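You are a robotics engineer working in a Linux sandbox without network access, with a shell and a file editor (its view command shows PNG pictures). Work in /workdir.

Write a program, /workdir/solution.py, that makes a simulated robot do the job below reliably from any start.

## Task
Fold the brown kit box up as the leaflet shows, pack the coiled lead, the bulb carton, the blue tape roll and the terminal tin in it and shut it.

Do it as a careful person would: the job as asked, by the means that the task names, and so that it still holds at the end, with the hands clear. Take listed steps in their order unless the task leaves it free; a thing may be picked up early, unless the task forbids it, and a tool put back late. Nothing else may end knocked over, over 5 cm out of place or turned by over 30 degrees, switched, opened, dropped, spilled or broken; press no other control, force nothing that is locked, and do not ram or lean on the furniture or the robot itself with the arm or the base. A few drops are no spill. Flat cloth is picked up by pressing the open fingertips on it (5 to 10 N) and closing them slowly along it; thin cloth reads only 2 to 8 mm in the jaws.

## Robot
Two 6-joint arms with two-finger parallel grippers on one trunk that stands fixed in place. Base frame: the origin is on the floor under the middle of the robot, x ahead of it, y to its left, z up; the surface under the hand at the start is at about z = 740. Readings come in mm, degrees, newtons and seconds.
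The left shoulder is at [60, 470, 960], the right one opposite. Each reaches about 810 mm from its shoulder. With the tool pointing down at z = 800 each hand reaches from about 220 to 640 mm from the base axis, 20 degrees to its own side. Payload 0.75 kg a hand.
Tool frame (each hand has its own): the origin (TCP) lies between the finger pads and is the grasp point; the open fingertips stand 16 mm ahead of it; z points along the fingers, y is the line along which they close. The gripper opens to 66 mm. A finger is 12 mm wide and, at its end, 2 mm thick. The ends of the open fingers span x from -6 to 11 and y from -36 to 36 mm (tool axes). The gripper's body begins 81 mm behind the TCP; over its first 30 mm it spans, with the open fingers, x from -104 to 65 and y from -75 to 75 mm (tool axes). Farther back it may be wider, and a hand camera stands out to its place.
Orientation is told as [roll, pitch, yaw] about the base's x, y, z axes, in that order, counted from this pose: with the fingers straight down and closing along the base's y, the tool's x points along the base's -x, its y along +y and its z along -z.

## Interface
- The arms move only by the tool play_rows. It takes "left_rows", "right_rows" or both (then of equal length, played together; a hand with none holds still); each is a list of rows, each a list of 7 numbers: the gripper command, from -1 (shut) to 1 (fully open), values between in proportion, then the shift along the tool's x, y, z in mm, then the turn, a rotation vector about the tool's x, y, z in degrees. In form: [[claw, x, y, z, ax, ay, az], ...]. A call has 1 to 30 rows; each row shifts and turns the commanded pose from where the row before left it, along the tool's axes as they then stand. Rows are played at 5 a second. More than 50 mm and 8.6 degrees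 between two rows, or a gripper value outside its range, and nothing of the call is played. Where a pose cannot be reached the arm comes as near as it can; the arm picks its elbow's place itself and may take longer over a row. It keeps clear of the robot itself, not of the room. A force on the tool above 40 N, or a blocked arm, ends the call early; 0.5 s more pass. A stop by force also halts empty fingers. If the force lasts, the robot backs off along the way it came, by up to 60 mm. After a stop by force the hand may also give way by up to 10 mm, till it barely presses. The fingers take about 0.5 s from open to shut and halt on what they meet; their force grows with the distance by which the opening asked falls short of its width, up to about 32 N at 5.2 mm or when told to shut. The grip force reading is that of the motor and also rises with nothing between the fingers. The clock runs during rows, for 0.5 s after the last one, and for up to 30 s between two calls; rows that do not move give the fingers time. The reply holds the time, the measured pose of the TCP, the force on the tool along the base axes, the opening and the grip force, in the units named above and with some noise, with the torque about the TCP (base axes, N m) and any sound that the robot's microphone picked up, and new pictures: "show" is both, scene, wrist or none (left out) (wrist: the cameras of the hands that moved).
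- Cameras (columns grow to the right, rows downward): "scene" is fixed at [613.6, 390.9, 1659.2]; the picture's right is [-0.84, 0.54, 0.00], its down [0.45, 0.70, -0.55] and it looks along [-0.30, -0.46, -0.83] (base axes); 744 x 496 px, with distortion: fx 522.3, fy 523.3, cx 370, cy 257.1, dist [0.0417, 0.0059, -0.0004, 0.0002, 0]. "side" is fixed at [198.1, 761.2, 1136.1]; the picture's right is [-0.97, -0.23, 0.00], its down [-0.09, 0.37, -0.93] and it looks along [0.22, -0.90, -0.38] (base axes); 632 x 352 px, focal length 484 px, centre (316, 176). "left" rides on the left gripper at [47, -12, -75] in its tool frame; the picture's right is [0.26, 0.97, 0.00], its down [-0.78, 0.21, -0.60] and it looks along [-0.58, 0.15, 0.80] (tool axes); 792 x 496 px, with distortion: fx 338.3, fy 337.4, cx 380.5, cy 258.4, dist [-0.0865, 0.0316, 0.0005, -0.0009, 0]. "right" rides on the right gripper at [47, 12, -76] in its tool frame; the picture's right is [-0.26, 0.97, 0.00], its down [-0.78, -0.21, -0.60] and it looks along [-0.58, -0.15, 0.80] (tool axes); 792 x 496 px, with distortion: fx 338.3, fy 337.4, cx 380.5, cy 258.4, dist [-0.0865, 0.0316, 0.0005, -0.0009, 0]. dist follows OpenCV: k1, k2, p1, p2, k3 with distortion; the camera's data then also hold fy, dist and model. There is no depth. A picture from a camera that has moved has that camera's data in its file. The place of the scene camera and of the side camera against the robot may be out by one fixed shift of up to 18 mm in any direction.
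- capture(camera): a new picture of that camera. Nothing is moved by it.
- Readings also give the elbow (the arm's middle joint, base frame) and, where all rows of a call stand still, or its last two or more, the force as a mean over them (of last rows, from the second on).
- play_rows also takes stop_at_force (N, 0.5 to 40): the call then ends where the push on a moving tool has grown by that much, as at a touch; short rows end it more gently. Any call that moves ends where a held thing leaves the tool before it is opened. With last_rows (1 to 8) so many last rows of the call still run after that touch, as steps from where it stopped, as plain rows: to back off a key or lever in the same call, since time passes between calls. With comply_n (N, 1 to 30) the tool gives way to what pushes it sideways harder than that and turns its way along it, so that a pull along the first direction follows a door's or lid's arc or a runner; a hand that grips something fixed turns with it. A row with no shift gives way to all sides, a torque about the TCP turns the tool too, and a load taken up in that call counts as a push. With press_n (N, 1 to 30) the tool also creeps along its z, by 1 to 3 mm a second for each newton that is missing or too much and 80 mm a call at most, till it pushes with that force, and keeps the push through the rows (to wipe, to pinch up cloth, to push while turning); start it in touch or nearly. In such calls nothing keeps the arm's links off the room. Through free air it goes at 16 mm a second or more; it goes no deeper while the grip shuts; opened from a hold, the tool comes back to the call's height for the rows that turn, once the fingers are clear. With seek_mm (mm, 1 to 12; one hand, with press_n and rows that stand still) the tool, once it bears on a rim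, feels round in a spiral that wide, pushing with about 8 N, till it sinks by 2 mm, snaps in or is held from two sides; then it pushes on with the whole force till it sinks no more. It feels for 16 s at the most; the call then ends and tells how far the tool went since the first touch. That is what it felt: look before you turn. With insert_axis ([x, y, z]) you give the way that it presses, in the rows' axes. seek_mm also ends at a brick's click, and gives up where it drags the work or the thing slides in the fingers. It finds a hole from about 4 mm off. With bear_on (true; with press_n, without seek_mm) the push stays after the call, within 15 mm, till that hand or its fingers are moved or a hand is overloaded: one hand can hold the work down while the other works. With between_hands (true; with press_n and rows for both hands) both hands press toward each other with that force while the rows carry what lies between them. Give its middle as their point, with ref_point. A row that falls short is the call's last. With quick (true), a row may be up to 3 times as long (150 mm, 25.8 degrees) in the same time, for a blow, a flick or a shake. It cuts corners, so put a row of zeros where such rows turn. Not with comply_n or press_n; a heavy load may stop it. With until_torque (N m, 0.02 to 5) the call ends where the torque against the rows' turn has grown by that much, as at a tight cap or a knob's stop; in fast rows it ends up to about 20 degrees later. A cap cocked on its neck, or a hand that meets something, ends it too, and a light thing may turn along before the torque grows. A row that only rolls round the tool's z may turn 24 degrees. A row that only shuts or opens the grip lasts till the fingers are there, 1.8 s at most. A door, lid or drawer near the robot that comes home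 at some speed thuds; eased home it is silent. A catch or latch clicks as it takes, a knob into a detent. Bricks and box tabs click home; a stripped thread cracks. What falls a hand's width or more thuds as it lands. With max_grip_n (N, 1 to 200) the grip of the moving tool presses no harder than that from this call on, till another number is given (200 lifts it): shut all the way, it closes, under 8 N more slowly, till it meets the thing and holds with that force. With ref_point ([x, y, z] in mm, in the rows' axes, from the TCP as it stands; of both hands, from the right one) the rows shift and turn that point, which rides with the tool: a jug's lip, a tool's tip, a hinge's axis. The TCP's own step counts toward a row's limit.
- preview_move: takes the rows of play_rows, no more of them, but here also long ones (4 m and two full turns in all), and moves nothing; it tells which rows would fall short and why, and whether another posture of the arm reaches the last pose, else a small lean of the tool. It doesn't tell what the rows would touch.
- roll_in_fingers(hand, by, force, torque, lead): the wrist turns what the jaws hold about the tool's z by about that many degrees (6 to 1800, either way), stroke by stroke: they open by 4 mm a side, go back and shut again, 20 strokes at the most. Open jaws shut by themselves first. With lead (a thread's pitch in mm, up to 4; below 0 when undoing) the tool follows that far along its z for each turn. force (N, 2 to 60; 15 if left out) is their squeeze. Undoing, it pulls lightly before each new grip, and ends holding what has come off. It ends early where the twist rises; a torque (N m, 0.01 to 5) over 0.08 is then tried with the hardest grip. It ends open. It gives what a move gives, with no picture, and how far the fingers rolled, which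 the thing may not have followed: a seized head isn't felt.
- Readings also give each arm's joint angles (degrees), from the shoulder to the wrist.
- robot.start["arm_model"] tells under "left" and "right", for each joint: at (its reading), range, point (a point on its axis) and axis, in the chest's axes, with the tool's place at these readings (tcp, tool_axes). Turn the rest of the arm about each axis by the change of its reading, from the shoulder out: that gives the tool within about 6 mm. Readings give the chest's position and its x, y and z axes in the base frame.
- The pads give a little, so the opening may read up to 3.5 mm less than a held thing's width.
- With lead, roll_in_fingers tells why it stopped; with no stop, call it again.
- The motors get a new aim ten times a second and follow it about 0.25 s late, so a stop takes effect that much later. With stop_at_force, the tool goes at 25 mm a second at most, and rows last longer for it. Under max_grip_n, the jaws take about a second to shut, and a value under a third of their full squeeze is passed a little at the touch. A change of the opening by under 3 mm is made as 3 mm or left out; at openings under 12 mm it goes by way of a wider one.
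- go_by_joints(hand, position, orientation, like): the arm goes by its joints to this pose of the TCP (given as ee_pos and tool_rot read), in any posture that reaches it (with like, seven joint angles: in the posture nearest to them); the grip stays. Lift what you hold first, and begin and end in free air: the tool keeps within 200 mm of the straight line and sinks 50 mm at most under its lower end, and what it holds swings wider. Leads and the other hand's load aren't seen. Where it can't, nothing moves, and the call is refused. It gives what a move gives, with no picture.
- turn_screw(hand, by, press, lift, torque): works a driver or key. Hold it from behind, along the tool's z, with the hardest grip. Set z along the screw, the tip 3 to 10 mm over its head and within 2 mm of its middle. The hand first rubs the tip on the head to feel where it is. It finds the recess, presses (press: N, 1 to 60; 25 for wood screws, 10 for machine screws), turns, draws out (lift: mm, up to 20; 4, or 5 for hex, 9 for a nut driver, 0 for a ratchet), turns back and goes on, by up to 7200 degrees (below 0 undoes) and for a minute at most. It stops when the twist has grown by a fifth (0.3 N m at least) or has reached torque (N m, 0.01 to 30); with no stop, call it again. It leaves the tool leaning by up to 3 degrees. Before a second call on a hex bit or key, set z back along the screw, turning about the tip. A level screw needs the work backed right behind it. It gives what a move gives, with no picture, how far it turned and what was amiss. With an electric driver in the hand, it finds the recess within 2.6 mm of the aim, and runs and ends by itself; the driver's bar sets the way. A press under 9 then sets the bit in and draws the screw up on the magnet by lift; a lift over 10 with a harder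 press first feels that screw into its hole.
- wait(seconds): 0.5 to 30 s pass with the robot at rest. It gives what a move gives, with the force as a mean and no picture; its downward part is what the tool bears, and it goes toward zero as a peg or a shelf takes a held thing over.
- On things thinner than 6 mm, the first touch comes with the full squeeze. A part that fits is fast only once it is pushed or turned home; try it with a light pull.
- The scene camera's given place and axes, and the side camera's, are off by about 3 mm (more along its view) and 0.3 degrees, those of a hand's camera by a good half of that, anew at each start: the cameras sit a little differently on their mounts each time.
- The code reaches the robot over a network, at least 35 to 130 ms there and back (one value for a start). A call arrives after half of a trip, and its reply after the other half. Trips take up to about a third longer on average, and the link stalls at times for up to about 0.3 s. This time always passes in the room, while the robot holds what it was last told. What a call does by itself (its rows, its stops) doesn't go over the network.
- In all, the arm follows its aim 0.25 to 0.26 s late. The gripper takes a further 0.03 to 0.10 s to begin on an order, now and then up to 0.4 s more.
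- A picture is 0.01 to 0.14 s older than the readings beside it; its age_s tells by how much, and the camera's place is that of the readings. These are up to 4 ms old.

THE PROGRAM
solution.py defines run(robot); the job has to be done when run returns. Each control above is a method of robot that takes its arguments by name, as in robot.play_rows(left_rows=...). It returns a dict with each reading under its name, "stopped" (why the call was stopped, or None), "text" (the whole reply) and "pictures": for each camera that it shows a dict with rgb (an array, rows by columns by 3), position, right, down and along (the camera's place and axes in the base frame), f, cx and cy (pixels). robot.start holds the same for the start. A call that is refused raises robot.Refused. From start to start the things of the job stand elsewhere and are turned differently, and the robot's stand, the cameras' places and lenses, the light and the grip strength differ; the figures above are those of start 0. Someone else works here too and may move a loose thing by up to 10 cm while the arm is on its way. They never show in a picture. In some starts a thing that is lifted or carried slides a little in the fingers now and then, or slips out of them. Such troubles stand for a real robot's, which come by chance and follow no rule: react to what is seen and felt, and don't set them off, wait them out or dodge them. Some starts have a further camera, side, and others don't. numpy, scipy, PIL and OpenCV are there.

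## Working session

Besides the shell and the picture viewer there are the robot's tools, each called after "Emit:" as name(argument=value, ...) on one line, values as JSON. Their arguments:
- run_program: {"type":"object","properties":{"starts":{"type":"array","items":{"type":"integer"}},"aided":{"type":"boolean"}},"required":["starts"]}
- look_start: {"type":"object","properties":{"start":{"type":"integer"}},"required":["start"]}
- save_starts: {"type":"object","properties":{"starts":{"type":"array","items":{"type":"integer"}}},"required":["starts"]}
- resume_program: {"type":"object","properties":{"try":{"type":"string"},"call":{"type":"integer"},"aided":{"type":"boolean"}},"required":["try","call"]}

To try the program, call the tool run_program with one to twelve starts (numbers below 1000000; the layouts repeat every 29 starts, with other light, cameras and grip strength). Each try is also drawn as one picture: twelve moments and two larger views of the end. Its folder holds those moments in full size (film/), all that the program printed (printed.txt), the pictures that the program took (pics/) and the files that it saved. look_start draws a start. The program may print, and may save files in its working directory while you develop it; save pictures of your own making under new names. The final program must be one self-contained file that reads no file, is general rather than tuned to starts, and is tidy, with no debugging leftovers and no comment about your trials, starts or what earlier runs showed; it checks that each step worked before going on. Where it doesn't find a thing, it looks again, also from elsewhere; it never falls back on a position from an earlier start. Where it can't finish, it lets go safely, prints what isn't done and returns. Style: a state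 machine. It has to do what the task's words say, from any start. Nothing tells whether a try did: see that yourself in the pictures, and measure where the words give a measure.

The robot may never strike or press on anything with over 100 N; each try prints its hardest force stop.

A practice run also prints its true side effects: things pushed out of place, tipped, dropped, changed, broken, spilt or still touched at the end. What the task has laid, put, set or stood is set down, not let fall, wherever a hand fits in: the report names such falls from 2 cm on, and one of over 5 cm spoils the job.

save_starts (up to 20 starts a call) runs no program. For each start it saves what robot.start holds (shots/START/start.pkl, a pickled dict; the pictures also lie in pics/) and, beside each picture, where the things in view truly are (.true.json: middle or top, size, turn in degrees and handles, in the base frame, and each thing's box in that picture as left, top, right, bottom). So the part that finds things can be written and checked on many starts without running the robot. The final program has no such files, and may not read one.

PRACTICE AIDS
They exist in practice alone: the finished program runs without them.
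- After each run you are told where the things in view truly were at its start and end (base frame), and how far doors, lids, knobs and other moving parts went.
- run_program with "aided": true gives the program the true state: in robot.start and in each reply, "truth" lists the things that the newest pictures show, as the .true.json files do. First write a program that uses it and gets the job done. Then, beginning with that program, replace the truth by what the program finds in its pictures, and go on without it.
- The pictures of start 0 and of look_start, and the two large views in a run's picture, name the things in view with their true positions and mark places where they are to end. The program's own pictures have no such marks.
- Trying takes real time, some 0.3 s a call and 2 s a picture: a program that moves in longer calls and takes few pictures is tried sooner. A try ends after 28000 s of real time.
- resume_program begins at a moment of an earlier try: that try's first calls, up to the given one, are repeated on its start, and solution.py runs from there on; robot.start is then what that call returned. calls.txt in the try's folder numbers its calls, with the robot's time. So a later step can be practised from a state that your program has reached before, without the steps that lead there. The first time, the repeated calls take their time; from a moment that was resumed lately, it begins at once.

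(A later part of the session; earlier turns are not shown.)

Emit:
run_program(starts=[59,72,61,62,68,70,76,77,82,73,74,75], aided=true)

```text
start 59: the program ran to its end; ended at 1363 s after 712 calls; force stops 0; side effects: none; picture: runs/054_start59/film.png
truly, at the start (base frame, mm): brown kit box middle [471.0, -14.0, 741.0], turned 171.0 degrees; coiled lead middle [480.0, 296.0, 750.0], turned -117.0 degrees; brown kit box inside top [471.0, -15.0, 742.0], turned 171.0 degrees; bulb carton middle [702.0, 255.0, 754.0], turned 148.0 degrees; blue tape roll middle [596.0, 219.0, 749.0], turned -6.0 degrees; terminal tin middle [361.0, -446.0, 750.0], turned -57.0 degrees; brown kit box right back ear middle [343.0, -106.0, 741.0], turned to 0.0 degrees (shut 90.0, open 0.0); brown kit box right front ear middle [378.0, 114.0, 741.0], turned to -0.0 degrees (shut 90.0, open 0.0); brown kit box right lid wing middle [334.0, -218.0, 741.0], turned to 0.0 degrees (shut 90.0, open 0.0); brown kit box inner wall middle [498.0, 154.0, 741.0], turned to -0.0 degrees (shut 90.0, open 0.0); brown kit box back wall middle [453.0, -125.0, 741.0], turned to -0.0 degrees (shut 90.0, open 0.0); brown kit box wall top middle [493.0, 125.0, 741.0], turned to -0.0 degrees (shut 90.0, open 0.0); brown kit box right side middle [360.0, 4.0, 741.0], turned to -0.0 degrees (shut 90.0, open 0.0); brown kit box front wall middle [489.0, 97.0, 741.0], turned to -0.0 degrees (shut 90.0, open 0.0); brown kit box lid middle [436.0, -231.0, 741.0], turned to 0.0 degrees (shut 90.0, open 0.0); brown kit box lid flap middle [420.0, -332.0, 741.0], turned to 0.0 degrees (shut 90.0, open 0.0)
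truly, at the end (base frame, mm): brown kit box middle [383.0, 5.0, 741.0], turned -180.0 degrees; coiled lead middle [414.0, 38.0, 753.0], turned 178.0 degrees; brown kit box inside top [383.0, 4.0, 742.0], turned -180.0 degrees; bulb carton middle [343.0, 33.0, 756.0], turned 89.0 degrees; blue tape roll middle [414.0, -30.0, 752.0], turned 109.0 degrees; terminal tin middle [351.0, -37.0, 753.0], turned -151.0 degrees; brown kit box wall top middle [383.0, 88.0, 794.0], turned to 92.5 degrees (shut 90.0, open 0.0); brown kit box front wall middle [383.0, 91.0, 768.0], turned to 89.5 degrees (shut 90.0, open 0.0); brown kit box right front ear middle [326.0, 88.0, 767.0], turned to 89.6 degrees (shut 90.0, open 0.0); brown kit box inner wall middle [383.0, 86.0, 768.0], turned to 88.0 degrees (shut 90.0, open 0.0); brown kit box lid flap middle [383.0, 82.0, 769.0], turned to 85.3 degrees (shut 90.0, open 0.0); brown kit box left front ear middle [439.0, 88.0, 767.0], turned to 89.6 degrees (shut 90.0, open 0.0); brown kit box lid middle [383.0, -1.0, 792.0], turned to 93.2 degrees (shut 90.0, open 0.0); brown kit box back wall middle [383.0, -81.0, 768.0], turned to 87.7 degrees (shut 90.0, open 0.0); brown kit box right lid wing middle [301.0, 2.0, 772.0], turned to 89.3 degrees (shut 90.0, open 0.0); brown kit box right side middle [297.0, 5.0, 768.0], turned to 90.3 degrees (shut 90.0, open 0.0)
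truly, parts that move: brown kit box right back ear turns from 90 (shut) to 0 (open) degrees: 0 at the start, -27.7 to 140.7 on the way, 89.5 at the end; brown kit box right front ear turns from 90 (shut) to 0 (open) degrees: -0 at the start, -27.7 to 138.6 on the way, 89.6 at the end; brown kit box right lid wing turns from 90 (shut) to 0 (open) degrees: 0 at the start, 0 to 151.8 on the way, 89.3 at the end; brown kit box inner wall turns from 90 (shut) to 0 (open) degrees: -0 at the start, -3.2 to 106.3 on the way, 88 at the end; brown kit box back wall turns from 90 (shut) to 0 (open) degrees: -0 at the start, -0.9 to 90.3 on the way, 87.7 at the end; brown kit box wall top turns from 90 (shut) to 0 (open) degrees: -0 at the start, -0.5 to 98.7 on the way, 92.5 at the end; brown kit box right side turns from 90 (shut) to 0 (open) degrees: -0 at the start, -7 to 148.1 on the way, 90.3 at the end; brown kit box front wall turns from 90 (shut) to 0 (open) degrees: -0 at the start, -1.4 to 90.4 on the way, 89.5 at the end
shut the box: the box has slid away

start 72: the program ran to its end; ended at 1684 s after 870 calls; force stops 1, the hardest at 40 N; side effects: kit box lid is still touched; picture: runs/054_start72/film.png
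truly, at the start (base frame, mm): brown kit box middle [448.0, -132.0, 741.0], turned 159.0 degrees; coiled lead middle [426.0, 118.0, 750.0], turned 132.0 degrees; brown kit box inside top [448.0, -133.0, 742.0], turned 159.0 degrees; bulb carton middle [449.0, 233.0, 754.0], turned -30.0 degrees; blue tape roll middle [529.0, 129.0, 749.0], turned -43.0 degrees; terminal tin middle [507.0, -480.0, 750.0], turned -83.0 degrees; brown kit box back wall middle [408.0, -236.0, 741.0], turned to -0.0 degrees (shut 90.0, open 0.0); brown kit box right back ear middle [303.0, -195.0, 741.0], turned to 0.0 degrees (shut 90.0, open 0.0); brown kit box right side middle [343.0, -91.0, 741.0], turned to -0.0 degrees (shut 90.0, open 0.0); brown kit box lid middle [369.0, -336.0, 741.0], turned to -0.0 degrees (shut 90.0, open 0.0); brown kit box right lid wing middle [272.0, -302.0, 741.0], turned to 0.0 degrees (shut 90.0, open 0.0); brown kit box left back ear middle [513.0, -276.0, 741.0], turned to 0.0 degrees (shut 90.0, open 0.0); brown kit box left side middle [553.0, -172.0, 741.0], turned to -0.0 degrees (shut 90.0, open 0.0); brown kit box right front ear middle [384.0, 13.0, 741.0], turned to -0.0 degrees (shut 90.0, open 0.0); brown kit box left lid wing middle [463.0, -377.0, 741.0], turned to 0.0 degrees (shut 90.0, open 0.0); brown kit box front wall middle [489.0, -27.0, 741.0], turned to -0.0 degrees (shut 90.0, open 0.0)
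truly, at the end (base frame, mm): brown kit box middle [388.0, 86.0, 741.0], turned 179.0 degrees; coiled lead middle [419.0, 111.0, 753.0], turned 88.0 degrees; brown kit box inside top [388.0, 84.0, 742.0], turned 179.0 degrees; bulb carton middle [352.0, 114.0, 756.0], turned -93.0 degrees; blue tape roll middle [417.0, 56.0, 752.0], turned -148.0 degrees; terminal tin middle [359.0, 42.0, 753.0], turned -171.0 degrees; brown kit box lid middle [385.0, -42.0, 868.0], turned to 9.6 degrees (shut 90.0, open 0.0); brown kit box lid flap middle [385.0, -49.0, 963.0], turned to 56.3 degrees (shut 90.0, open 0.0); brown kit box right lid wing middle [304.0, -21.0, 876.0], turned to 91.5 degrees (shut 90.0, open 0.0); brown kit box left lid wing middle [467.0, -25.0, 876.0], turned to 93.1 degrees (shut 90.0, open 0.0); brown kit box back wall middle [386.0, -11.0, 765.0], turned to 65.5 degrees (shut 90.0, open 0.0); brown kit box right back ear middle [328.0, 4.0, 768.0], turned to 88.0 degrees (shut 90.0, open 0.0); brown kit box left back ear middle [444.0, 1.0, 767.0], turned to 88.3 degrees (shut 90.0, open 0.0); brown kit box right side middle [302.0, 88.0, 768.0], turned to 89.3 degrees (shut 90.0, open 0.0); brown kit box left side middle [475.0, 84.0, 768.0], turned to 89.9 degrees (shut 90.0, open 0.0); brown kit box wall top middle [390.0, 169.0, 794.0], turned to 89.3 degrees (shut 90.0, open 0.0)
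truly, parts that move: brown kit box back wall turns from 90 (shut) to 0 (open) degrees: -0 at the start, -0.4 to 90.5 on the way, 65.5 at the end; brown kit box right back ear turns from 90 (shut) to 0 (open) degrees: 0 at the start, -48.3 to 141 on the way, 88 at the end; brown kit box right side turns from 90 (shut) to 0 (open) degrees: -0 at the start, -10.1 to 152.8 on the way, 89.3 at the end; brown kit box lid turns from 90 (shut) to 0 (open) degrees: -0 at the start, -0.5 to 18.1 on the way, 9.6 at the end; brown kit box right lid wing turns from 90 (shut) to 0 (open) degrees: 0 at the start, 0 to 153.8 on the way, 91.5 at the end; brown kit box left back ear turns from 90 (shut) to 0 (open) degrees: 0 at the start, -74.3 to 143.4 on the way, 88.3 at the end; brown kit box left side turns from 90 (shut) to 0 (open) degrees: -0 at the start, -0 to 160.5 on the way, 89.9 at the end; brown kit box right front ear turns from 90 (shut) to 0 (open) degrees: -0 at the start, -48.3 to 135.1 on the way, 89.6 at the end
pack the blue tape roll: stopped in row 1 (left hand): the force on the tool passed its limit at 40 N (the readings are from after the stop); the commanded pose is now the measured one
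shut the box: the box isn't to be seen
shut the box: the box isn't to be seen
shut the box: the box isn't to be seen
shut the box: the box isn't to be seen
shut the box: the box isn't to be seen
Not done: shut the box

start 61: the program ran to its end; ended at 1541 s after 799 calls; force stops 0; side effects: none; picture: runs/054_start61/film.png
truly, at the start (base frame, mm): brown kit box middle [457.0, -152.0, 741.0], turned 161.0 degrees; coiled lead middle [378.0, 222.0, 750.0], turned 139.0 degrees; brown kit box inside top [457.0, -154.0, 742.0], turned 161.0 degrees; bulb carton middle [564.0, 109.0, 754.0], turned 42.0 degrees; blue tape roll middle [566.0, 266.0, 749.0], turned 18.0 degrees; terminal tin middle [413.0, -578.0, 750.0], turned 66.0 degrees; brown kit box right side middle [350.0, -116.0, 741.0], turned to -0.0 degrees (shut 90.0, open 0.0); brown kit box right back ear middle [315.0, -221.0, 741.0], turned to 0.0 degrees (shut 90.0, open 0.0); brown kit box back wall middle [421.0, -258.0, 741.0], turned to -0.0 degrees (shut 90.0, open 0.0); brown kit box right front ear middle [387.0, -10.0, 741.0], turned to -0.0 degrees (shut 90.0, open 0.0); brown kit box front wall middle [493.0, -46.0, 741.0], turned to -0.0 degrees (shut 90.0, open 0.0); brown kit box right lid wing middle [287.0, -330.0, 741.0], turned to 0.0 degrees (shut 90.0, open 0.0); brown kit box lid middle [386.0, -360.0, 741.0], turned to 0.0 degrees (shut 90.0, open 0.0); brown kit box left side middle [564.0, -189.0, 741.0], turned to -0.0 degrees (shut 90.0, open 0.0); brown kit box left back ear middle [527.0, -294.0, 741.0], turned to 0.0 degrees (shut 90.0, open 0.0); brown kit box wall top middle [503.0, -19.0, 741.0], turned to -0.0 degrees (shut 90.0,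 open 0.0)
truly, at the end (base frame, mm): brown kit box middle [381.0, 4.0, 741.0], turned -179.0 degrees; coiled lead middle [414.0, 30.0, 753.0], turned 88.0 degrees; brown kit box inside top [381.0, 3.0, 742.0], turned -179.0 degrees; bulb carton middle [345.0, 27.0, 756.0], turned 91.0 degrees; blue tape roll middle [415.0, -37.0, 752.0], turned 133.0 degrees; terminal tin middle [355.0, -48.0, 753.0], turned -6.0 degrees; brown kit box wall top middle [380.0, 87.0, 794.0], turned to 91.5 degrees (shut 90.0, open 0.0); brown kit box lid flap middle [380.0, 80.0, 772.0], turned to 86.3 degrees (shut 90.0, open 0.0); brown kit box front wall middle [380.0, 90.0, 768.0], turned to 89.5 degrees (shut 90.0, open 0.0); brown kit box right front ear middle [323.0, 86.0, 767.0], turned to 89.6 degrees (shut 90.0, open 0.0); brown kit box inner wall middle [380.0, 84.0, 768.0], turned to 89.0 degrees (shut 90.0, open 0.0); brown kit box left front ear middle [437.0, 88.0, 767.0], turned to 89.6 degrees (shut 90.0, open 0.0); brown kit box lid middle [381.0, -2.0, 794.0], turned to 92.2 degrees (shut 90.0, open 0.0); brown kit box back wall middle [382.0, -83.0, 768.0], turned to 87.6 degrees (shut 90.0, open 0.0); brown kit box right back ear middle [325.0, -80.0, 767.0], turned to 89.5 degrees (shut 90.0, open 0.0); brown kit box right lid wing middle [299.0, 0.0, 773.0], turned to 88.8 degrees (shut 90.0, open 0.0)
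truly, parts that move: brown kit box right side turns from 90 (shut) to 0 (open) degrees: -0 at the start, -12.6 to 150.7 on the way, 90.7 at the end; brown kit box right back ear turns from 90 (shut) to 0 (open) degrees: 0 at the start, -39.2 to 140 on the way, 89.5 at the end; brown kit box back wall turns from 90 (shut) to 0 (open) degrees: -0 at the start, -0.6 to 90.1 on the way, 87.6 at the end; brown kit box right front ear turns from 90 (shut) to 0 (open) degrees: -0 at the start, -39.2 to 140.5 on the way, 89.6 at the end; brown kit box front wall turns from 90 (shut) to 0 (open) degrees: -0 at the start, -0.1 to 90.6 on the way, 89.5 at the end; brown kit box right lid wing turns from 90 (shut) to 0 (open) degrees: 0 at the start, 0 to 149.7 on the way, 88.8 at the end; brown kit box lid turns from 90 (shut) to 0 (open) degrees: 0 at the start, -0.9 to 92.2 on the way, 92.2 at the end; brown kit box left side turns from 90 (shut) to 0 (open) degrees: -0 at the start, -0 to 152.7 on the way, 90.8 at the end
shut the box: the box has slid away
shut the box: the box has slid away

start 62: the program ran to its end; ended at 1276 s after 652 calls; force stops 0; side effects: none; picture: runs/054_start62/film.png
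truly, at the start (base frame, mm): brown kit box middle [439.0, -18.0, 741.0], turned -154.0 degrees; coiled lead middle [308.0, 256.0, 750.0], turned -167.0 degrees; brown kit box inside top [440.0, -20.0, 742.0], turned -154.0 degrees; bulb carton middle [440.0, 376.0, 754.0], turned 66.0 degrees; blue tape roll middle [447.0, 253.0, 749.0], turned -61.0 degrees; terminal tin middle [448.0, -512.0, 750.0], turned 6.0 degrees; brown kit box inner wall middle [366.0, 135.0, 741.0], turned to -0.0 degrees (shut 90.0, open 0.0); brown kit box wall top middle [378.0, 109.0, 741.0], turned to -0.0 degrees (shut 90.0, open 0.0); brown kit box front wall middle [391.0, 83.0, 741.0], turned to -0.0 degrees (shut 90.0, open 0.0); brown kit box right front ear middle [290.0, 34.0, 741.0], turned to -0.0 degrees (shut 90.0, open 0.0); brown kit box right side middle [338.0, -67.0, 741.0], turned to -0.0 degrees (shut 90.0, open 0.0); brown kit box left front ear middle [492.0, 131.0, 741.0], turned to -0.0 degrees (shut 90.0, open 0.0); brown kit box right back ear middle [386.0, -167.0, 741.0], turned to 0.0 degrees (shut 90.0, open 0.0); brown kit box back wall middle [488.0, -119.0, 741.0], turned to -0.0 degrees (shut 90.0, open 0.0); brown kit box left side middle [541.0, 30.0, 741.0], turned to -0.0 degrees (shut 90.0, open 0.0); brown kit box right lid wing middle [443.0, -264.0, 741.0], turned to 0.0 degrees (shut 90.0, open 0.0)
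truly, at the end (base frame, mm): brown kit box middle [380.0, 32.0, 741.0], turned 179.0 degrees; coiled lead middle [412.0, 60.0, 753.0], turned 142.0 degrees; brown kit box inside top [380.0, 31.0, 742.0], turned 179.0 degrees; bulb carton middle [341.0, 63.0, 756.0], turned -92.0 degrees; blue tape roll middle [411.0, -11.0, 752.0], turned 57.0 degrees; terminal tin middle [345.0, -12.0, 753.0], turned -80.0 degrees; brown kit box wall top middle [382.0, 115.0, 794.0], turned to 87.8 degrees (shut 90.0, open 0.0); brown kit box lid flap middle [382.0, 109.0, 772.0], turned to 86.3 degrees (shut 90.0, open 0.0); brown kit box front wall middle [382.0, 118.0, 768.0], turned to 89.5 degrees (shut 90.0, open 0.0); brown kit box right front ear middle [325.0, 117.0, 767.0], turned to 89.6 degrees (shut 90.0, open 0.0); brown kit box inner wall middle [382.0, 113.0, 768.0], turned to 92.7 degrees (shut 90.0, open 0.0); brown kit box left front ear middle [438.0, 114.0, 767.0], turned to 89.6 degrees (shut 90.0, open 0.0); brown kit box lid middle [379.0, 26.0, 794.0], turned to 92.2 degrees (shut 90.0, open 0.0); brown kit box back wall middle [377.0, -54.0, 768.0], turned to 87.6 degrees (shut 90.0, open 0.0); brown kit box right back ear middle [320.0, -49.0, 767.0], turned to 89.5 degrees (shut 90.0, open 0.0); brown kit box right lid wing middle [297.0, 32.0, 773.0], turned to 90.3 degrees (shut 90.0, open 0.0)
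truly, parts that move: brown kit box inner wall turns from 90 (shut) to 0 (open) degrees: -0 at the start, -3.3 to 107.5 on the way, 92.7 at the end; brown kit box wall top turns from 90 (shut) to 0 (open) degrees: -0 at the start, -0.4 to 100.1 on the way, 87.8 at the end; brown kit box front wall turns from 90 (shut) to 0 (open) degrees: -0 at the start, -0.8 to 90.6 on the way, 89.5 at the end; brown kit box right front ear turns from 90 (shut) to 0 (open) degrees: -0 at the start, -28.9 to 140.1 on the way, 89.6 at the end; brown kit box right side turns from 90 (shut) to 0 (open) degrees: -0 at the start, -7 to 148.5 on the way, 91 at the end; brown kit box left front ear turns from 90 (shut) to 0 (open) degrees: -0 at the start, -65.9 to 141.6 on the way, 89.6 at the end; brown kit box right back ear turns from 90 (shut) to 0 (open) degrees: 0 at the start, -28.9 to 142.5 on the way, 89.5 at the end; brown kit box back wall turns from 90 (shut) to 0 (open) degrees: -0 at the start, -0.3 to 89 on the way, 87.6 at the end
shut the box: the box has slid away

start 68: the program ran to its end; ended at 1441 s after 733 calls; force stops 0; side effects: none; picture: runs/054_start68/film.png
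truly, at the start (base frame, mm): brown kit box middle [428.0, -61.0, 741.0], turned 176.0 degrees; coiled lead middle [399.0, 213.0, 750.0], turned -59.0 degrees; brown kit box inside top [427.0, -62.0, 742.0], turned 176.0 degrees; bulb carton middle [580.0, 147.0, 754.0], turned -100.0 degrees; blue tape roll middle [526.0, 322.0, 749.0], turned -30.0 degrees; terminal tin middle [455.0, -482.0, 750.0], turned -160.0 degrees; brown kit box back wall middle [419.0, -172.0, 741.0], turned to -0.0 degrees (shut 90.0, open 0.0); brown kit box right back ear middle [307.0, -163.0, 741.0], turned to 0.0 degrees (shut 90.0, open 0.0); brown kit box right side middle [315.0, -52.0, 741.0], turned to -0.0 degrees (shut 90.0, open 0.0); brown kit box left back ear middle [531.0, -180.0, 741.0], turned to 0.0 degrees (shut 90.0, open 0.0); brown kit box lid middle [411.0, -279.0, 741.0], turned to 0.0 degrees (shut 90.0, open 0.0); brown kit box left side middle [540.0, -69.0, 741.0], turned to -0.0 degrees (shut 90.0, open 0.0); brown kit box right lid wing middle [308.0, -275.0, 741.0], turned to 0.0 degrees (shut 90.0, open 0.0); brown kit box front wall middle [436.0, 51.0, 741.0], turned to -0.0 degrees (shut 90.0, open 0.0); brown kit box left lid wing middle [513.0, -291.0, 741.0], turned to 0.0 degrees (shut 90.0, open 0.0); brown kit box right front ear middle [324.0, 60.0, 741.0], turned to -0.0 degrees (shut 90.0, open 0.0)
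truly, at the end (base frame, mm): brown kit box middle [388.0, 4.0, 741.0], turned -178.0 degrees; brown kit box inside top [388.0, 3.0, 742.0], turned -178.0 degrees; bulb carton middle [349.0, 29.0, 756.0], turned -88.0 degrees; blue tape roll middle [421.0, -30.0, 752.0], turned 77.0 degrees; terminal tin middle [363.0, -46.0, 753.0], turned 113.0 degrees; brown kit box wall top middle [385.0, 87.0, 794.0], turned to 87.2 degrees (shut 90.0, open 0.0); brown kit box front wall middle [385.0, 90.0, 768.0], turned to 89.5 degrees (shut 90.0, open 0.0); brown kit box lid flap middle [385.0, 80.0, 771.0], turned to 86.0 degrees (shut 90.0, open 0.0); brown kit box inner wall middle [385.0, 84.0, 768.0], turned to 93.3 degrees (shut 90.0, open 0.0); brown kit box right front ear middle [329.0, 85.0, 767.0], turned to 89.6 degrees (shut 90.0, open 0.0); brown kit box left front ear middle [442.0, 89.0, 767.0], turned to 89.6 degrees (shut 90.0, open 0.0); brown kit box lid middle [388.0, -2.0, 794.0], turned to 92.5 degrees (shut 90.0, open 0.0); brown kit box back wall middle [390.0, -83.0, 768.0], turned to 87.6 degrees (shut 90.0, open 0.0); brown kit box right back ear middle [333.0, -80.0, 767.0], turned to 89.5 degrees (shut 90.0, open 0.0); brown kit box right lid wing middle [305.0, -1.0, 773.0], turned to 89.3 degrees (shut 90.0, open 0.0); brown kit box right side middle [302.0, 2.0, 768.0], turned to 91.0 degrees (shut 90.0, open 0.0)
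truly, parts that move: brown kit box back wall turns from 90 (shut) to 0 (open) degrees: -0 at the start, -0.4 to 90.3 on the way, 87.6 at the end; brown kit box right back ear turns from 90 (shut) to 0 (open) degrees: 0 at the start, -39 to 143.2 on the way, 89.5 at the end; brown kit box right side turns from 90 (shut) to 0 (open) degrees: -0 at the start, -4.6 to 150.6 on the way, 91 at the end; brown kit box left back ear turns from 90 (shut) to 0 (open) degrees: 0 at the start, -36.3 to 147.1 on the way, 89.5 at the end; brown kit box lid turns from 90 (shut) to 0 (open) degrees: 0 at the start, -0.4 to 92.5 on the way, 92.5 at the end; brown kit box left side turns from 90 (shut) to 0 (open) degrees: -0 at the start, -0 to 150.1 on the way, 90.8 at the end; brown kit box right lid wing turns from 90 (shut) to 0 (open) degrees: 0 at the start, 0 to 152.1 on the way, 89.3 at the end; brown kit box front wall turns from 90 (shut) to 0 (open) degrees: -0 at the start, -0.1 to 90.5 on the way, 89.5 at the end
shut the box: the box has slid away
shut the box: the box has slid away

start 70: the program ran to its end; ended at 1646 s after 852 calls; force stops 0; side effects: kit box lid is still touched; picture: runs/054_start70/film.png
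truly, at the start (base frame, mm): brown kit box middle [450.0, -6.0, 741.0], turned 175.0 degrees; coiled lead middle [327.0, 243.0, 750.0], turned 127.0 degrees; brown kit box inside top [450.0, -7.0, 742.0], turned 175.0 degrees; bulb carton middle [474.0, 239.0, 754.0], turned -19.0 degrees; blue tape roll middle [606.0, 195.0, 749.0], turned 130.0 degrees; terminal tin middle [328.0, -427.0, 750.0], turned -106.0 degrees; brown kit box right back ear middle [328.0, -107.0, 741.0], turned to 0.0 degrees (shut 90.0, open 0.0); brown kit box right lid wing middle [329.0, -220.0, 741.0], turned to 0.0 degrees (shut 90.0, open 0.0); brown kit box back wall middle [440.0, -117.0, 741.0], turned to -0.0 degrees (shut 90.0, open 0.0); brown kit box lid middle [431.0, -225.0, 741.0], turned to 0.0 degrees (shut 90.0, open 0.0); brown kit box right side middle [338.0, 4.0, 741.0], turned to -0.0 degrees (shut 90.0, open 0.0); brown kit box inner wall middle [464.0, 163.0, 741.0], turned to -0.0 degrees (shut 90.0, open 0.0); brown kit box wall top middle [462.0, 135.0, 741.0], turned to -0.0 degrees (shut 90.0, open 0.0); brown kit box right front ear middle [347.0, 115.0, 741.0], turned to -0.0 degrees (shut 90.0, open 0.0); brown kit box front wall middle [459.0, 106.0, 741.0], turned to -0.0 degrees (shut 90.0, open 0.0); brown kit box lid flap middle [423.0, -327.0, 741.0], turned to 0.0 degrees (shut 90.0, open 0.0)
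truly, at the end (base frame, mm): brown kit box middle [377.0, 70.0, 741.0], turned 179.0 degrees; coiled lead middle [413.0, 91.0, 753.0], turned 80.0 degrees; brown kit box inside top [377.0, 68.0, 742.0], turned 179.0 degrees; bulb carton middle [343.0, 93.0, 756.0], turned -92.0 degrees; blue tape roll middle [410.0, 17.0, 752.0], turned -110.0 degrees; terminal tin middle [360.0, 12.0, 753.0], turned 143.0 degrees; brown kit box lid middle [375.0, -42.0, 865.0], turned to 38.2 degrees (shut 90.0, open 0.0); brown kit box lid flap middle [375.0, -21.0, 961.0], turned to 46.1 degrees (shut 90.0, open 0.0); brown kit box left lid wing middle [457.0, -23.0, 868.0], turned to 90.5 degrees (shut 90.0, open 0.0); brown kit box right lid wing middle [292.0, -20.0, 868.0], turned to 86.7 degrees (shut 90.0, open 0.0); brown kit box back wall middle [375.0, -31.0, 763.0], turned to 54.7 degrees (shut 90.0, open 0.0); brown kit box left back ear middle [433.0, -15.0, 768.0], turned to 87.8 degrees (shut 90.0, open 0.0); brown kit box right back ear middle [317.0, -13.0, 768.0], turned to 87.3 degrees (shut 90.0, open 0.0); brown kit box left side middle [463.0, 68.0, 768.0], turned to 89.6 degrees (shut 90.0, open 0.0); brown kit box right side middle [290.0, 71.0, 768.0], turned to 89.3 degrees (shut 90.0, open 0.0); brown kit box wall top middle [378.0, 153.0, 794.0], turned to 84.6 degrees (shut 90.0, open 0.0)
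truly, parts that move: brown kit box right back ear turns from 90 (shut) to 0 (open) degrees: 0 at the start, -27.7 to 142.3 on the way, 87.3 at the end; brown kit box right lid wing turns from 90 (shut) to 0 (open) degrees: 0 at the start, 0 to 152.6 on the way, 86.7 at the end; brown kit box back wall turns from 90 (shut) to 0 (open) degrees: -0 at the start, -0.8 to 82.7 on the way, 54.7 at the end; brown kit box lid turns from 90 (shut) to 0 (open) degrees: 0 at the start, -2 to 55.3 on the way, 38.2 at the end; brown kit box right side turns from 90 (shut) to 0 (open) degrees: -0 at the start, -8.1 to 148.2 on the way, 89.3 at the end; brown kit box inner wall turns from 90 (shut) to 0 (open) degrees: -0 at the start, -3.9 to 104.9 on the way, 94.6 at the end; brown kit box wall top turns from 90 (shut) to 0 (open) degrees: -0 at the start, -0.3 to 98.2 on the way, 84.6 at the end; brown kit box right front ear turns from 90 (shut) to 0 (open) degrees: -0 at the start, -27.7 to 139.9 on the way, 89.6 at the end
pack the coiled lead: stopped in row 8 (left hand): the held thing left the tool; the commanded pose is now the measured one
shut the box: the box isn't to be seen
shut the box: the box has slid away
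shut the box: the box has slid away
shut the box: the box has slid away
shut the box: the box has slid away
Not done: shut the box

start 76: the program ran to its end; ended at 1825 s after 948 calls; force stops 0; side effects: kit box lid is still touched; picture: runs/054_start76/film.png
truly, at the start (base frame, mm): brown kit box middle [446.0, -155.0, 741.0], turned 12.0 degrees; coiled lead middle [467.0, 327.0, 750.0], turned 56.0 degrees; brown kit box inside top [446.0, -154.0, 742.0], turned 12.0 degrees; bulb carton middle [351.0, 255.0, 754.0], turned -172.0 degrees; blue tape roll middle [604.0, 241.0, 749.0], turned 159.0 degrees; terminal tin middle [322.0, -500.0, 750.0], turned -69.0 degrees; brown kit box left side middle [336.0, -179.0, 741.0], turned to -0.0 degrees (shut 90.0, open 0.0); brown kit box left back ear middle [313.0, -70.0, 741.0], turned to 0.0 degrees (shut 90.0, open 0.0); brown kit box back wall middle [422.0, -46.0, 741.0], turned to -0.0 degrees (shut 90.0, open 0.0); brown kit box left front ear middle [361.0, -289.0, 741.0], turned to -0.0 degrees (shut 90.0, open 0.0); brown kit box lid flap middle [377.0, 160.0, 741.0], turned to 0.0 degrees (shut 90.0, open 0.0); brown kit box left lid wing middle [298.0, 41.0, 741.0], turned to 0.0 degrees (shut 90.0, open 0.0); brown kit box lid middle [399.0, 59.0, 741.0], turned to 0.0 degrees (shut 90.0, open 0.0); brown kit box front wall middle [470.0, -265.0, 741.0], turned to -0.0 degrees (shut 90.0, open 0.0); brown kit box right lid wing middle [499.0, 85.0, 741.0], turned to 0.0 degrees (shut 90.0, open 0.0); brown kit box wall top middle [477.0, -293.0, 741.0], turned to -0.0 degrees (shut 90.0, open 0.0)
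truly, at the end (base frame, mm): brown kit box middle [377.0, -105.0, 741.0], turned -2.0 degrees; coiled lead middle [406.0, -135.0, 753.0], turned 162.0 degrees; brown kit box inside top [377.0, -104.0, 742.0], turned -2.0 degrees; bulb carton middle [340.0, -125.0, 756.0], turned -92.0 degrees; blue tape roll middle [410.0, -66.0, 752.0], turned -90.0 degrees; terminal tin middle [345.0, -54.0, 753.0], turned 26.0 degrees; brown kit box lid middle [381.0, 30.0, 866.0], turned to 3.2 degrees (shut 90.0, open 0.0); brown kit box lid flap middle [382.0, 45.0, 959.0], turned to 57.2 degrees (shut 90.0, open 0.0); brown kit box right lid wing middle [462.0, 10.0, 876.0], turned to 92.7 degrees (shut 90.0, open 0.0); brown kit box left lid wing middle [299.0, 14.0, 876.0], turned to 91.2 degrees (shut 90.0, open 0.0); brown kit box back wall middle [380.0, -9.0, 765.0], turned to 66.3 degrees (shut 90.0, open 0.0); brown kit box right back ear middle [437.0, -24.0, 767.0], turned to 90.0 degrees (shut 90.0, open 0.0); brown kit box left back ear middle [322.0, -20.0, 768.0], turned to 88.0 degrees (shut 90.0, open 0.0); brown kit box right side middle [464.0, -108.0, 768.0], turned to 90.1 degrees (shut 90.0, open 0.0); brown kit box left side middle [291.0, -103.0, 768.0], turned to 89.0 degrees (shut 90.0, open 0.0); brown kit box wall top middle [375.0, -188.0, 794.0], turned to 85.9 degrees (shut 90.0, open 0.0)
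truly, parts that move: brown kit box left side turns from 90 (shut) to 0 (open) degrees: -0 at the start, -9.6 to 146.5 on the way, 89 at the end; brown kit box left back ear turns from 90 (shut) to 0 (open) degrees: 0 at the start, -25.2 to 139.7 on the way, 88 at the end; brown kit box back wall turns from 90 (shut) to 0 (open) degrees: -0 at the start, -0.9 to 90.5 on the way, 66.3 at the end; brown kit box left front ear turns from 90 (shut) to 0 (open) degrees: -0 at the start, -25.2 to 140.5 on the way, 89.6 at the end; brown kit box lid flap turns from 90 (shut) to 0 (open) degrees: 0 at the start, 0 to 82.6 on the way, 57.2 at the end; brown kit box left lid wing turns from 90 (shut) to 0 (open) degrees: 0 at the start, 0 to 154.4 on the way, 91.2 at the end; brown kit box lid turns from 90 (shut) to 0 (open) degrees: 0 at the start, -0.6 to 14.7 on the way, 3.2 at the end; brown kit box front wall turns from 90 (shut) to 0 (open) degrees: -0 at the start, -0.1 to 90.6 on the way, 89.5 at the end
pack the coiled lead: the coiled lead has been moved
pack the coiled lead: the coiled lead has been moved
shut the box: the box isn't to be seen
shut the box: the box isn't to be seen
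shut the box: the box isn't to be seen
shut the box: the box isn't to be seen
shut the box: the box isn't to be seen
Not done: shut the box

start 77: the program ran to its end; ended at 1367 s after 729 calls; force stops 0; side effects: none; picture: runs/054_start77/film.png
truly, at the start (base frame, mm): brown kit box middle [397.0, -224.0, 741.0], turned -20.0 degrees; coiled lead middle [504.0, 192.0, 750.0], turned -33.0 degrees; brown kit box inside top [398.0, -223.0, 742.0], turned -20.0 degrees; bulb carton middle [616.0, 38.0, 754.0], turned -150.0 degrees; blue tape roll middle [507.0, 364.0, 749.0], turned 113.0 degrees; terminal tin middle [316.0, -484.0, 750.0], turned 153.0 degrees; brown kit box right side middle [503.0, -263.0, 741.0], turned to -0.0 degrees (shut 90.0, open 0.0); brown kit box front wall middle [359.0, -330.0, 741.0], turned to -0.0 degrees (shut 90.0, open 0.0); brown kit box right front ear middle [464.0, -368.0, 741.0], turned to -0.0 degrees (shut 90.0, open 0.0); brown kit box wall top middle [349.0, -357.0, 741.0], turned to -0.0 degrees (shut 90.0, open 0.0); brown kit box inner wall middle [339.0, -384.0, 741.0], turned to -0.0 degrees (shut 90.0, open 0.0); brown kit box back wall middle [436.0, -119.0, 741.0], turned to -0.0 degrees (shut 90.0, open 0.0); brown kit box right back ear middle [541.0, -158.0, 741.0], turned to 0.0 degrees (shut 90.0, open 0.0); brown kit box left side middle [291.0, -186.0, 741.0], turned to -0.0 degrees (shut 90.0, open 0.0); brown kit box left front ear middle [253.0, -291.0, 741.0], turned to -0.0 degrees (shut 90.0, open 0.0); brown kit box left lid wing middle [377.0, 20.0, 741.0], turned to 0.0 degrees (shut 90.0, open 0.0)
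truly, at the end (base frame, mm): brown kit box middle [381.0, -2.0, 741.0], turned 0.0 degrees; coiled lead middle [412.0, -33.0, 753.0], turned 91.0 degrees; brown kit box inside top [381.0, -1.0, 742.0], turned 0.0 degrees; bulb carton middle [341.0, -29.0, 756.0], turned -90.0 degrees; blue tape roll middle [411.0, 39.0, 752.0], turned -143.0 degrees; terminal tin middle [352.0, 37.0, 753.0], turned -113.0 degrees; brown kit box wall top middle [381.0, -85.0, 794.0], turned to 84.9 degrees (shut 90.0, open 0.0); brown kit box front wall middle [381.0, -88.0, 768.0], turned to 89.5 degrees (shut 90.0, open 0.0); brown kit box lid flap middle [381.0, -78.0, 771.0], turned to 85.9 degrees (shut 90.0, open 0.0); brown kit box left front ear middle [324.0, -85.0, 767.0], turned to 89.6 degrees (shut 90.0, open 0.0); brown kit box inner wall middle [381.0, -82.0, 768.0], turned to 95.6 degrees (shut 90.0, open 0.0); brown kit box right front ear middle [438.0, -85.0, 767.0], turned to 89.6 degrees (shut 90.0, open 0.0); brown kit box lid middle [381.0, 4.0, 793.0], turned to 92.6 degrees (shut 90.0, open 0.0); brown kit box back wall middle [380.0, 84.0, 768.0], turned to 87.7 degrees (shut 90.0, open 0.0); brown kit box left back ear middle [323.0, 81.0, 767.0], turned to 89.5 degrees (shut 90.0, open 0.0); brown kit box left lid wing middle [299.0, 0.0, 773.0], turned to 90.4 degrees (shut 90.0, open 0.0)
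truly, parts that move: brown kit box right side turns from 90 (shut) to 0 (open) degrees: -0 at the start, -0 to 152.1 on the way, 90.2 at the end; brown kit box front wall turns from 90 (shut) to 0 (open) degrees: -0 at the start, -0.9 to 90.5 on the way, 89.5 at the end; brown kit box right front ear turns from 90 (shut) to 0 (open) degrees: -0 at the start, -44.4 to 140.2 on the way, 89.6 at the end; brown kit box wall top turns from 90 (shut) to 0 (open) degrees: -0 at the start, -0.4 to 96.8 on the way, 84.9 at the end; brown kit box inner wall turns from 90 (shut) to 0 (open) degrees: -0 at the start, -3.8 to 107.8 on the way, 95.6 at the end; brown kit box back wall turns from 90 (shut) to 0 (open) degrees: -0 at the start, -0.5 to 90.2 on the way, 87.7 at the end; brown kit box right back ear turns from 90 (shut) to 0 (open) degrees: 0 at the start, -44.3 to 151.1 on the way, 89.5 at the end; brown kit box left side turns from 90 (shut) to 0 (open) degrees: -0 at the start, -11.4 to 146.8 on the way, 89.8 at the end
shut the box: the box has slid away

start 82: the program ran to its end; ended at 1414 s after 741 calls; force stops 0; side effects: none; picture: runs/054_start82/film.png
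truly, at the start (base frame, mm): brown kit box middle [432.0, -51.0, 741.0], turned 173.0 degrees; coiled lead middle [551.0, 259.0, 750.0], turned -21.0 degrees; brown kit box inside top [432.0, -53.0, 742.0], turned 173.0 degrees; bulb carton middle [468.0, 216.0, 754.0], turned 120.0 degrees; blue tape roll middle [344.0, 300.0, 749.0], turned -144.0 degrees; terminal tin middle [590.0, -418.0, 750.0], turned -132.0 degrees; brown kit box right back ear middle [307.0, -148.0, 741.0], turned to 0.0 degrees (shut 90.0, open 0.0); brown kit box right side middle [320.0, -37.0, 741.0], turned to -0.0 degrees (shut 90.0, open 0.0); brown kit box back wall middle [418.0, -162.0, 741.0], turned to -0.0 degrees (shut 90.0, open 0.0); brown kit box right lid wing middle [303.0, -260.0, 741.0], turned to 0.0 degrees (shut 90.0, open 0.0); brown kit box lid middle [405.0, -269.0, 741.0], turned to 0.0 degrees (shut 90.0, open 0.0); brown kit box right front ear middle [335.0, 74.0, 741.0], turned to -0.0 degrees (shut 90.0, open 0.0); brown kit box front wall middle [446.0, 60.0, 741.0], turned to -0.0 degrees (shut 90.0, open 0.0); brown kit box left back ear middle [530.0, -176.0, 741.0], turned to 0.0 degrees (shut 90.0, open 0.0); brown kit box left side middle [544.0, -65.0, 741.0], turned to -0.0 degrees (shut 90.0, open 0.0); brown kit box wall top middle [450.0, 89.0, 741.0], turned to -0.0 degrees (shut 90.0, open 0.0)
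truly, at the end (base frame, mm): brown kit box middle [384.0, 7.0, 741.0], turned -178.0 degrees; coiled lead middle [418.0, 36.0, 753.0], turned -86.0 degrees; brown kit box inside top [384.0, 6.0, 742.0], turned -178.0 degrees; bulb carton middle [348.0, 26.0, 756.0], turned 91.0 degrees; blue tape roll middle [418.0, -33.0, 752.0], turned -19.0 degrees; terminal tin middle [361.0, -39.0, 753.0], turned 134.0 degrees; brown kit box wall top middle [382.0, 90.0, 794.0], turned to 91.7 degrees (shut 90.0, open 0.0); brown kit box front wall middle [381.0, 93.0, 768.0], turned to 89.5 degrees (shut 90.0, open 0.0); brown kit box inner wall middle [382.0, 88.0, 768.0], turned to 88.8 degrees (shut 90.0, open 0.0); brown kit box right front ear middle [325.0, 88.0, 767.0], turned to 89.6 degrees (shut 90.0, open 0.0); brown kit box lid flap middle [382.0, 84.0, 769.0], turned to 85.2 degrees (shut 90.0, open 0.0); brown kit box left front ear middle [438.0, 92.0, 767.0], turned to 89.6 degrees (shut 90.0, open 0.0); brown kit box lid middle [385.0, 1.0, 792.0], turned to 93.3 degrees (shut 90.0, open 0.0); brown kit box back wall middle [387.0, -79.0, 768.0], turned to 87.7 degrees (shut 90.0, open 0.0); brown kit box right back ear middle [330.0, -77.0, 767.0], turned to 89.5 degrees (shut 90.0, open 0.0); brown kit box right lid wing middle [302.0, 1.0, 772.0], turned to 89.6 degrees (shut 90.0, open 0.0)
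truly, parts that move: brown kit box right back ear turns from 90 (shut) to 0 (open) degrees: 0 at the start, -31.2 to 145.3 on the way, 89.5 at the end; brown kit box right side turns from 90 (shut) to 0 (open) degrees: -0 at the start, -11.5 to 148.9 on the way, 91.2 at the end; brown kit box back wall turns from 90 (shut) to 0 (open) degrees: -0 at the start, -1 to 87.7 on the way, 87.7 at the end; brown kit box right lid wing turns from 90 (shut) to 0 (open) degrees: 0 at the start, 0 to 153 on the way, 89.6 at the end; brown kit box lid turns from 90 (shut) to 0 (open) degrees: 0 at the start, -0.8 to 93.3 on the way, 93.3 at the end; brown kit box right front ear turns from 90 (shut) to 0 (open) degrees: -0 at the start, -31.2 to 140.6 on the way, 89.6 at the end; brown kit box front wall turns from 90 (shut) to 0 (open) degrees: -0 at the start, -0.1 to 90.5 on the way, 89.5 at the end; brown kit box left back ear turns from 90 (shut) to 0 (open) degrees: 0 at the start, -24.7 to 151.1 on the way, 89.5 at the end
shut the box: the box has slid away
shut the box: the box has slid away

start 73: the program ran to its end; ended at 1648 s after 852 calls; force stops 0; side effects: kit box lid is still touched; picture: runs/054_start73/film.png
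truly, at the start (base frame, mm): brown kit box middle [383.0, -11.0, 741.0], turned 169.0 degrees; coiled lead middle [551.0, 376.0, 750.0], turned 84.0 degrees; brown kit box inside top [383.0, -13.0, 742.0], turned 169.0 degrees; bulb carton middle [313.0, 242.0, 754.0], turned 90.0 degrees; blue tape roll middle [596.0, 213.0, 749.0], turned 92.0 degrees; terminal tin middle [476.0, -437.0, 750.0], turned 94.0 degrees; brown kit box inner wall middle [415.0, 156.0, 741.0], turned to -0.0 degrees (shut 90.0, open 0.0); brown kit box wall top middle [409.0, 127.0, 741.0], turned to -0.0 degrees (shut 90.0, open 0.0); brown kit box front wall middle [404.0, 99.0, 741.0], turned to -0.0 degrees (shut 90.0, open 0.0); brown kit box right front ear middle [294.0, 120.0, 741.0], turned to -0.0 degrees (shut 90.0, open 0.0); brown kit box left front ear middle [514.0, 78.0, 741.0], turned to -0.0 degrees (shut 90.0, open 0.0); brown kit box right back ear middle [252.0, -100.0, 741.0], turned to 0.0 degrees (shut 90.0, open 0.0); brown kit box right side middle [273.0, 10.0, 741.0], turned to -0.0 degrees (shut 90.0, open 0.0); brown kit box back wall middle [362.0, -121.0, 741.0], turned to -0.0 degrees (shut 90.0, open 0.0); brown kit box right lid wing middle [241.0, -211.0, 741.0], turned to 0.0 degrees (shut 90.0, open 0.0); brown kit box lid middle [342.0, -227.0, 741.0], turned to 0.0 degrees (shut 90.0, open 0.0)
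truly, at the end (base frame, mm): brown kit box middle [373.0, 93.0, 741.0], turned 180.0 degrees; coiled lead middle [405.0, 116.0, 753.0], turned 5.0 degrees; brown kit box inside top [373.0, 91.0, 742.0], turned 180.0 degrees; bulb carton middle [333.0, 120.0, 756.0], turned 90.0 degrees; blue tape roll middle [404.0, 48.0, 752.0], turned 27.0 degrees; terminal tin middle [340.0, 51.0, 753.0], turned 7.0 degrees; brown kit box lid middle [373.0, -35.0, 868.0], turned to 6.5 degrees (shut 90.0, open 0.0); brown kit box lid flap middle [373.0, -44.0, 963.0], turned to 56.8 degrees (shut 90.0, open 0.0); brown kit box right lid wing middle [291.0, -16.0, 877.0], turned to 90.4 degrees (shut 90.0, open 0.0); brown kit box left lid wing middle [453.0, -17.0, 877.0], turned to 94.8 degrees (shut 90.0, open 0.0); brown kit box back wall middle [373.0, -3.0, 766.0], turned to 67.3 degrees (shut 90.0, open 0.0); brown kit box right back ear middle [315.0, 9.0, 768.0], turned to 88.1 degrees (shut 90.0, open 0.0); brown kit box left back ear middle [431.0, 9.0, 767.0], turned to 88.5 degrees (shut 90.0, open 0.0); brown kit box right side middle [287.0, 93.0, 768.0], turned to 89.1 degrees (shut 90.0, open 0.0); brown kit box left side middle [459.0, 93.0, 768.0], turned to 90.1 degrees (shut 90.0, open 0.0); brown kit box wall top middle [373.0, 176.0, 794.0], turned to 84.7 degrees (shut 90.0, open 0.0)
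truly, parts that move: brown kit box inner wall turns from 90 (shut) to 0 (open) degrees: -0 at the start, -3.5 to 108.1 on the way, 94.5 at the end; brown kit box wall top turns from 90 (shut) to 0 (open) degrees: -0 at the start, -0.1 to 98.6 on the way, 84.7 at the end; brown kit box front wall turns from 90 (shut) to 0 (open) degrees: -0 at the start, -1.5 to 90.5 on the way, 89.5 at the end; brown kit box right front ear turns from 90 (shut) to 0 (open) degrees: -0 at the start, -30.8 to 139.8 on the way, 89.6 at the end; brown kit box left front ear turns from 90 (shut) to 0 (open) degrees: -0 at the start, -69.4 to 138.8 on the way, 89.6 at the end; brown kit box right back ear turns from 90 (shut) to 0 (open) degrees: 0 at the start, -30.7 to 142.4 on the way, 88.1 at the end; brown kit box right side turns from 90 (shut) to 0 (open) degrees: -0 at the start, -6.9 to 148.8 on the way, 89.1 at the end; brown kit box back wall turns from 90 (shut) to 0 (open) degrees: -0 at the start, -2 to 90.5 on the way, 67.3 at the end
shut the box: the box isn't to be seen
shut the box: the box isn't to be seen
shut the box: the box isn't to be seen
shut the box: the box isn't to be seen
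shut the box: the box isn't to be seen
Not done: shut the box

start 74: the program ran to its end; ended at 550 s after 284 calls; force stops 0; side effects: none; picture: runs/054_start74/film.png
truly, at the start (base frame, mm): brown kit box middle [448.0, -6.0, 741.0], turned -179.0 degrees; coiled lead middle [466.0, 266.0, 750.0], turned 85.0 degrees; brown kit box inside top [448.0, -8.0, 742.0], turned -179.0 degrees; bulb carton middle [504.0, 346.0, 754.0], turned -127.0 degrees; blue tape roll middle [578.0, 240.0, 749.0], turned -103.0 degrees; terminal tin middle [408.0, -443.0, 750.0], turned 11.0 degrees; brown kit box right back ear middle [337.0, -119.0, 741.0], turned to 0.0 degrees (shut 90.0, open 0.0); brown kit box back wall middle [449.0, -118.0, 741.0], turned to -0.0 degrees (shut 90.0, open 0.0); brown kit box right lid wing middle [348.0, -230.0, 741.0], turned to 0.0 degrees (shut 90.0, open 0.0); brown kit box lid middle [450.0, -226.0, 741.0], turned to 0.0 degrees (shut 90.0, open 0.0); brown kit box right side middle [336.0, -7.0, 741.0], turned to -0.0 degrees (shut 90.0, open 0.0); brown kit box left back ear middle [562.0, -116.0, 741.0], turned to 0.0 degrees (shut 90.0, open 0.0); brown kit box right front ear middle [335.0, 105.0, 741.0], turned to -0.0 degrees (shut 90.0, open 0.0); brown kit box left lid wing middle [553.0, -228.0, 741.0], turned to 0.0 degrees (shut 90.0, open 0.0); brown kit box lid flap middle [451.0, -329.0, 741.0], turned to 0.0 degrees (shut 90.0, open 0.0); brown kit box left side middle [561.0, -5.0, 741.0], turned to -0.0 degrees (shut 90.0, open 0.0)
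truly, at the end (base frame, mm): brown kit box middle [340.0, -20.0, 742.0], turned 136.0 degrees; coiled lead middle [423.0, 399.0, 750.0], turned 98.0 degrees; brown kit box inside top [339.0, -21.0, 744.0], turned 136.0 degrees; bulb carton middle [504.0, 346.0, 754.0], turned -127.0 degrees; blue tape roll middle [596.0, 337.0, 749.0], turned -93.0 degrees; terminal tin middle [345.0, -462.0, 750.0], turned 8.0 degrees; brown kit box left back ear middle [340.0, -171.0, 766.0], turned to -29.1 degrees (shut 90.0, open 0.0); brown kit box right front ear middle [354.0, 123.0, 767.0], turned to -4.5 degrees (shut 90.0, open 0.0); brown kit box left side middle [406.0, -84.0, 769.0], turned to 77.0 degrees (shut 90.0, open 0.0); brown kit box right side middle [278.0, 42.0, 768.0], turned to 87.5 degrees (shut 90.0, open 0.0); brown kit box back wall middle [262.0, -100.0, 742.0], turned to -0.4 degrees (shut 90.0, open 0.0); brown kit box left lid wing middle [258.0, -251.0, 742.0], turned to 1.2 degrees (shut 90.0, open 0.0); brown kit box right back ear middle [200.0, -39.0, 768.0], turned to 1.5 degrees (shut 90.0, open 0.0); brown kit box inner wall middle [458.0, 101.0, 752.0], turned to -1.3 degrees (shut 90.0, open 0.0); brown kit box front wall middle [419.0, 60.0, 742.0], turned to 0.7 degrees (shut 90.0, open 0.0); brown kit box wall top middle [439.0, 81.0, 744.0], turned to 17.9 degrees (shut 90.0, open 0.0)
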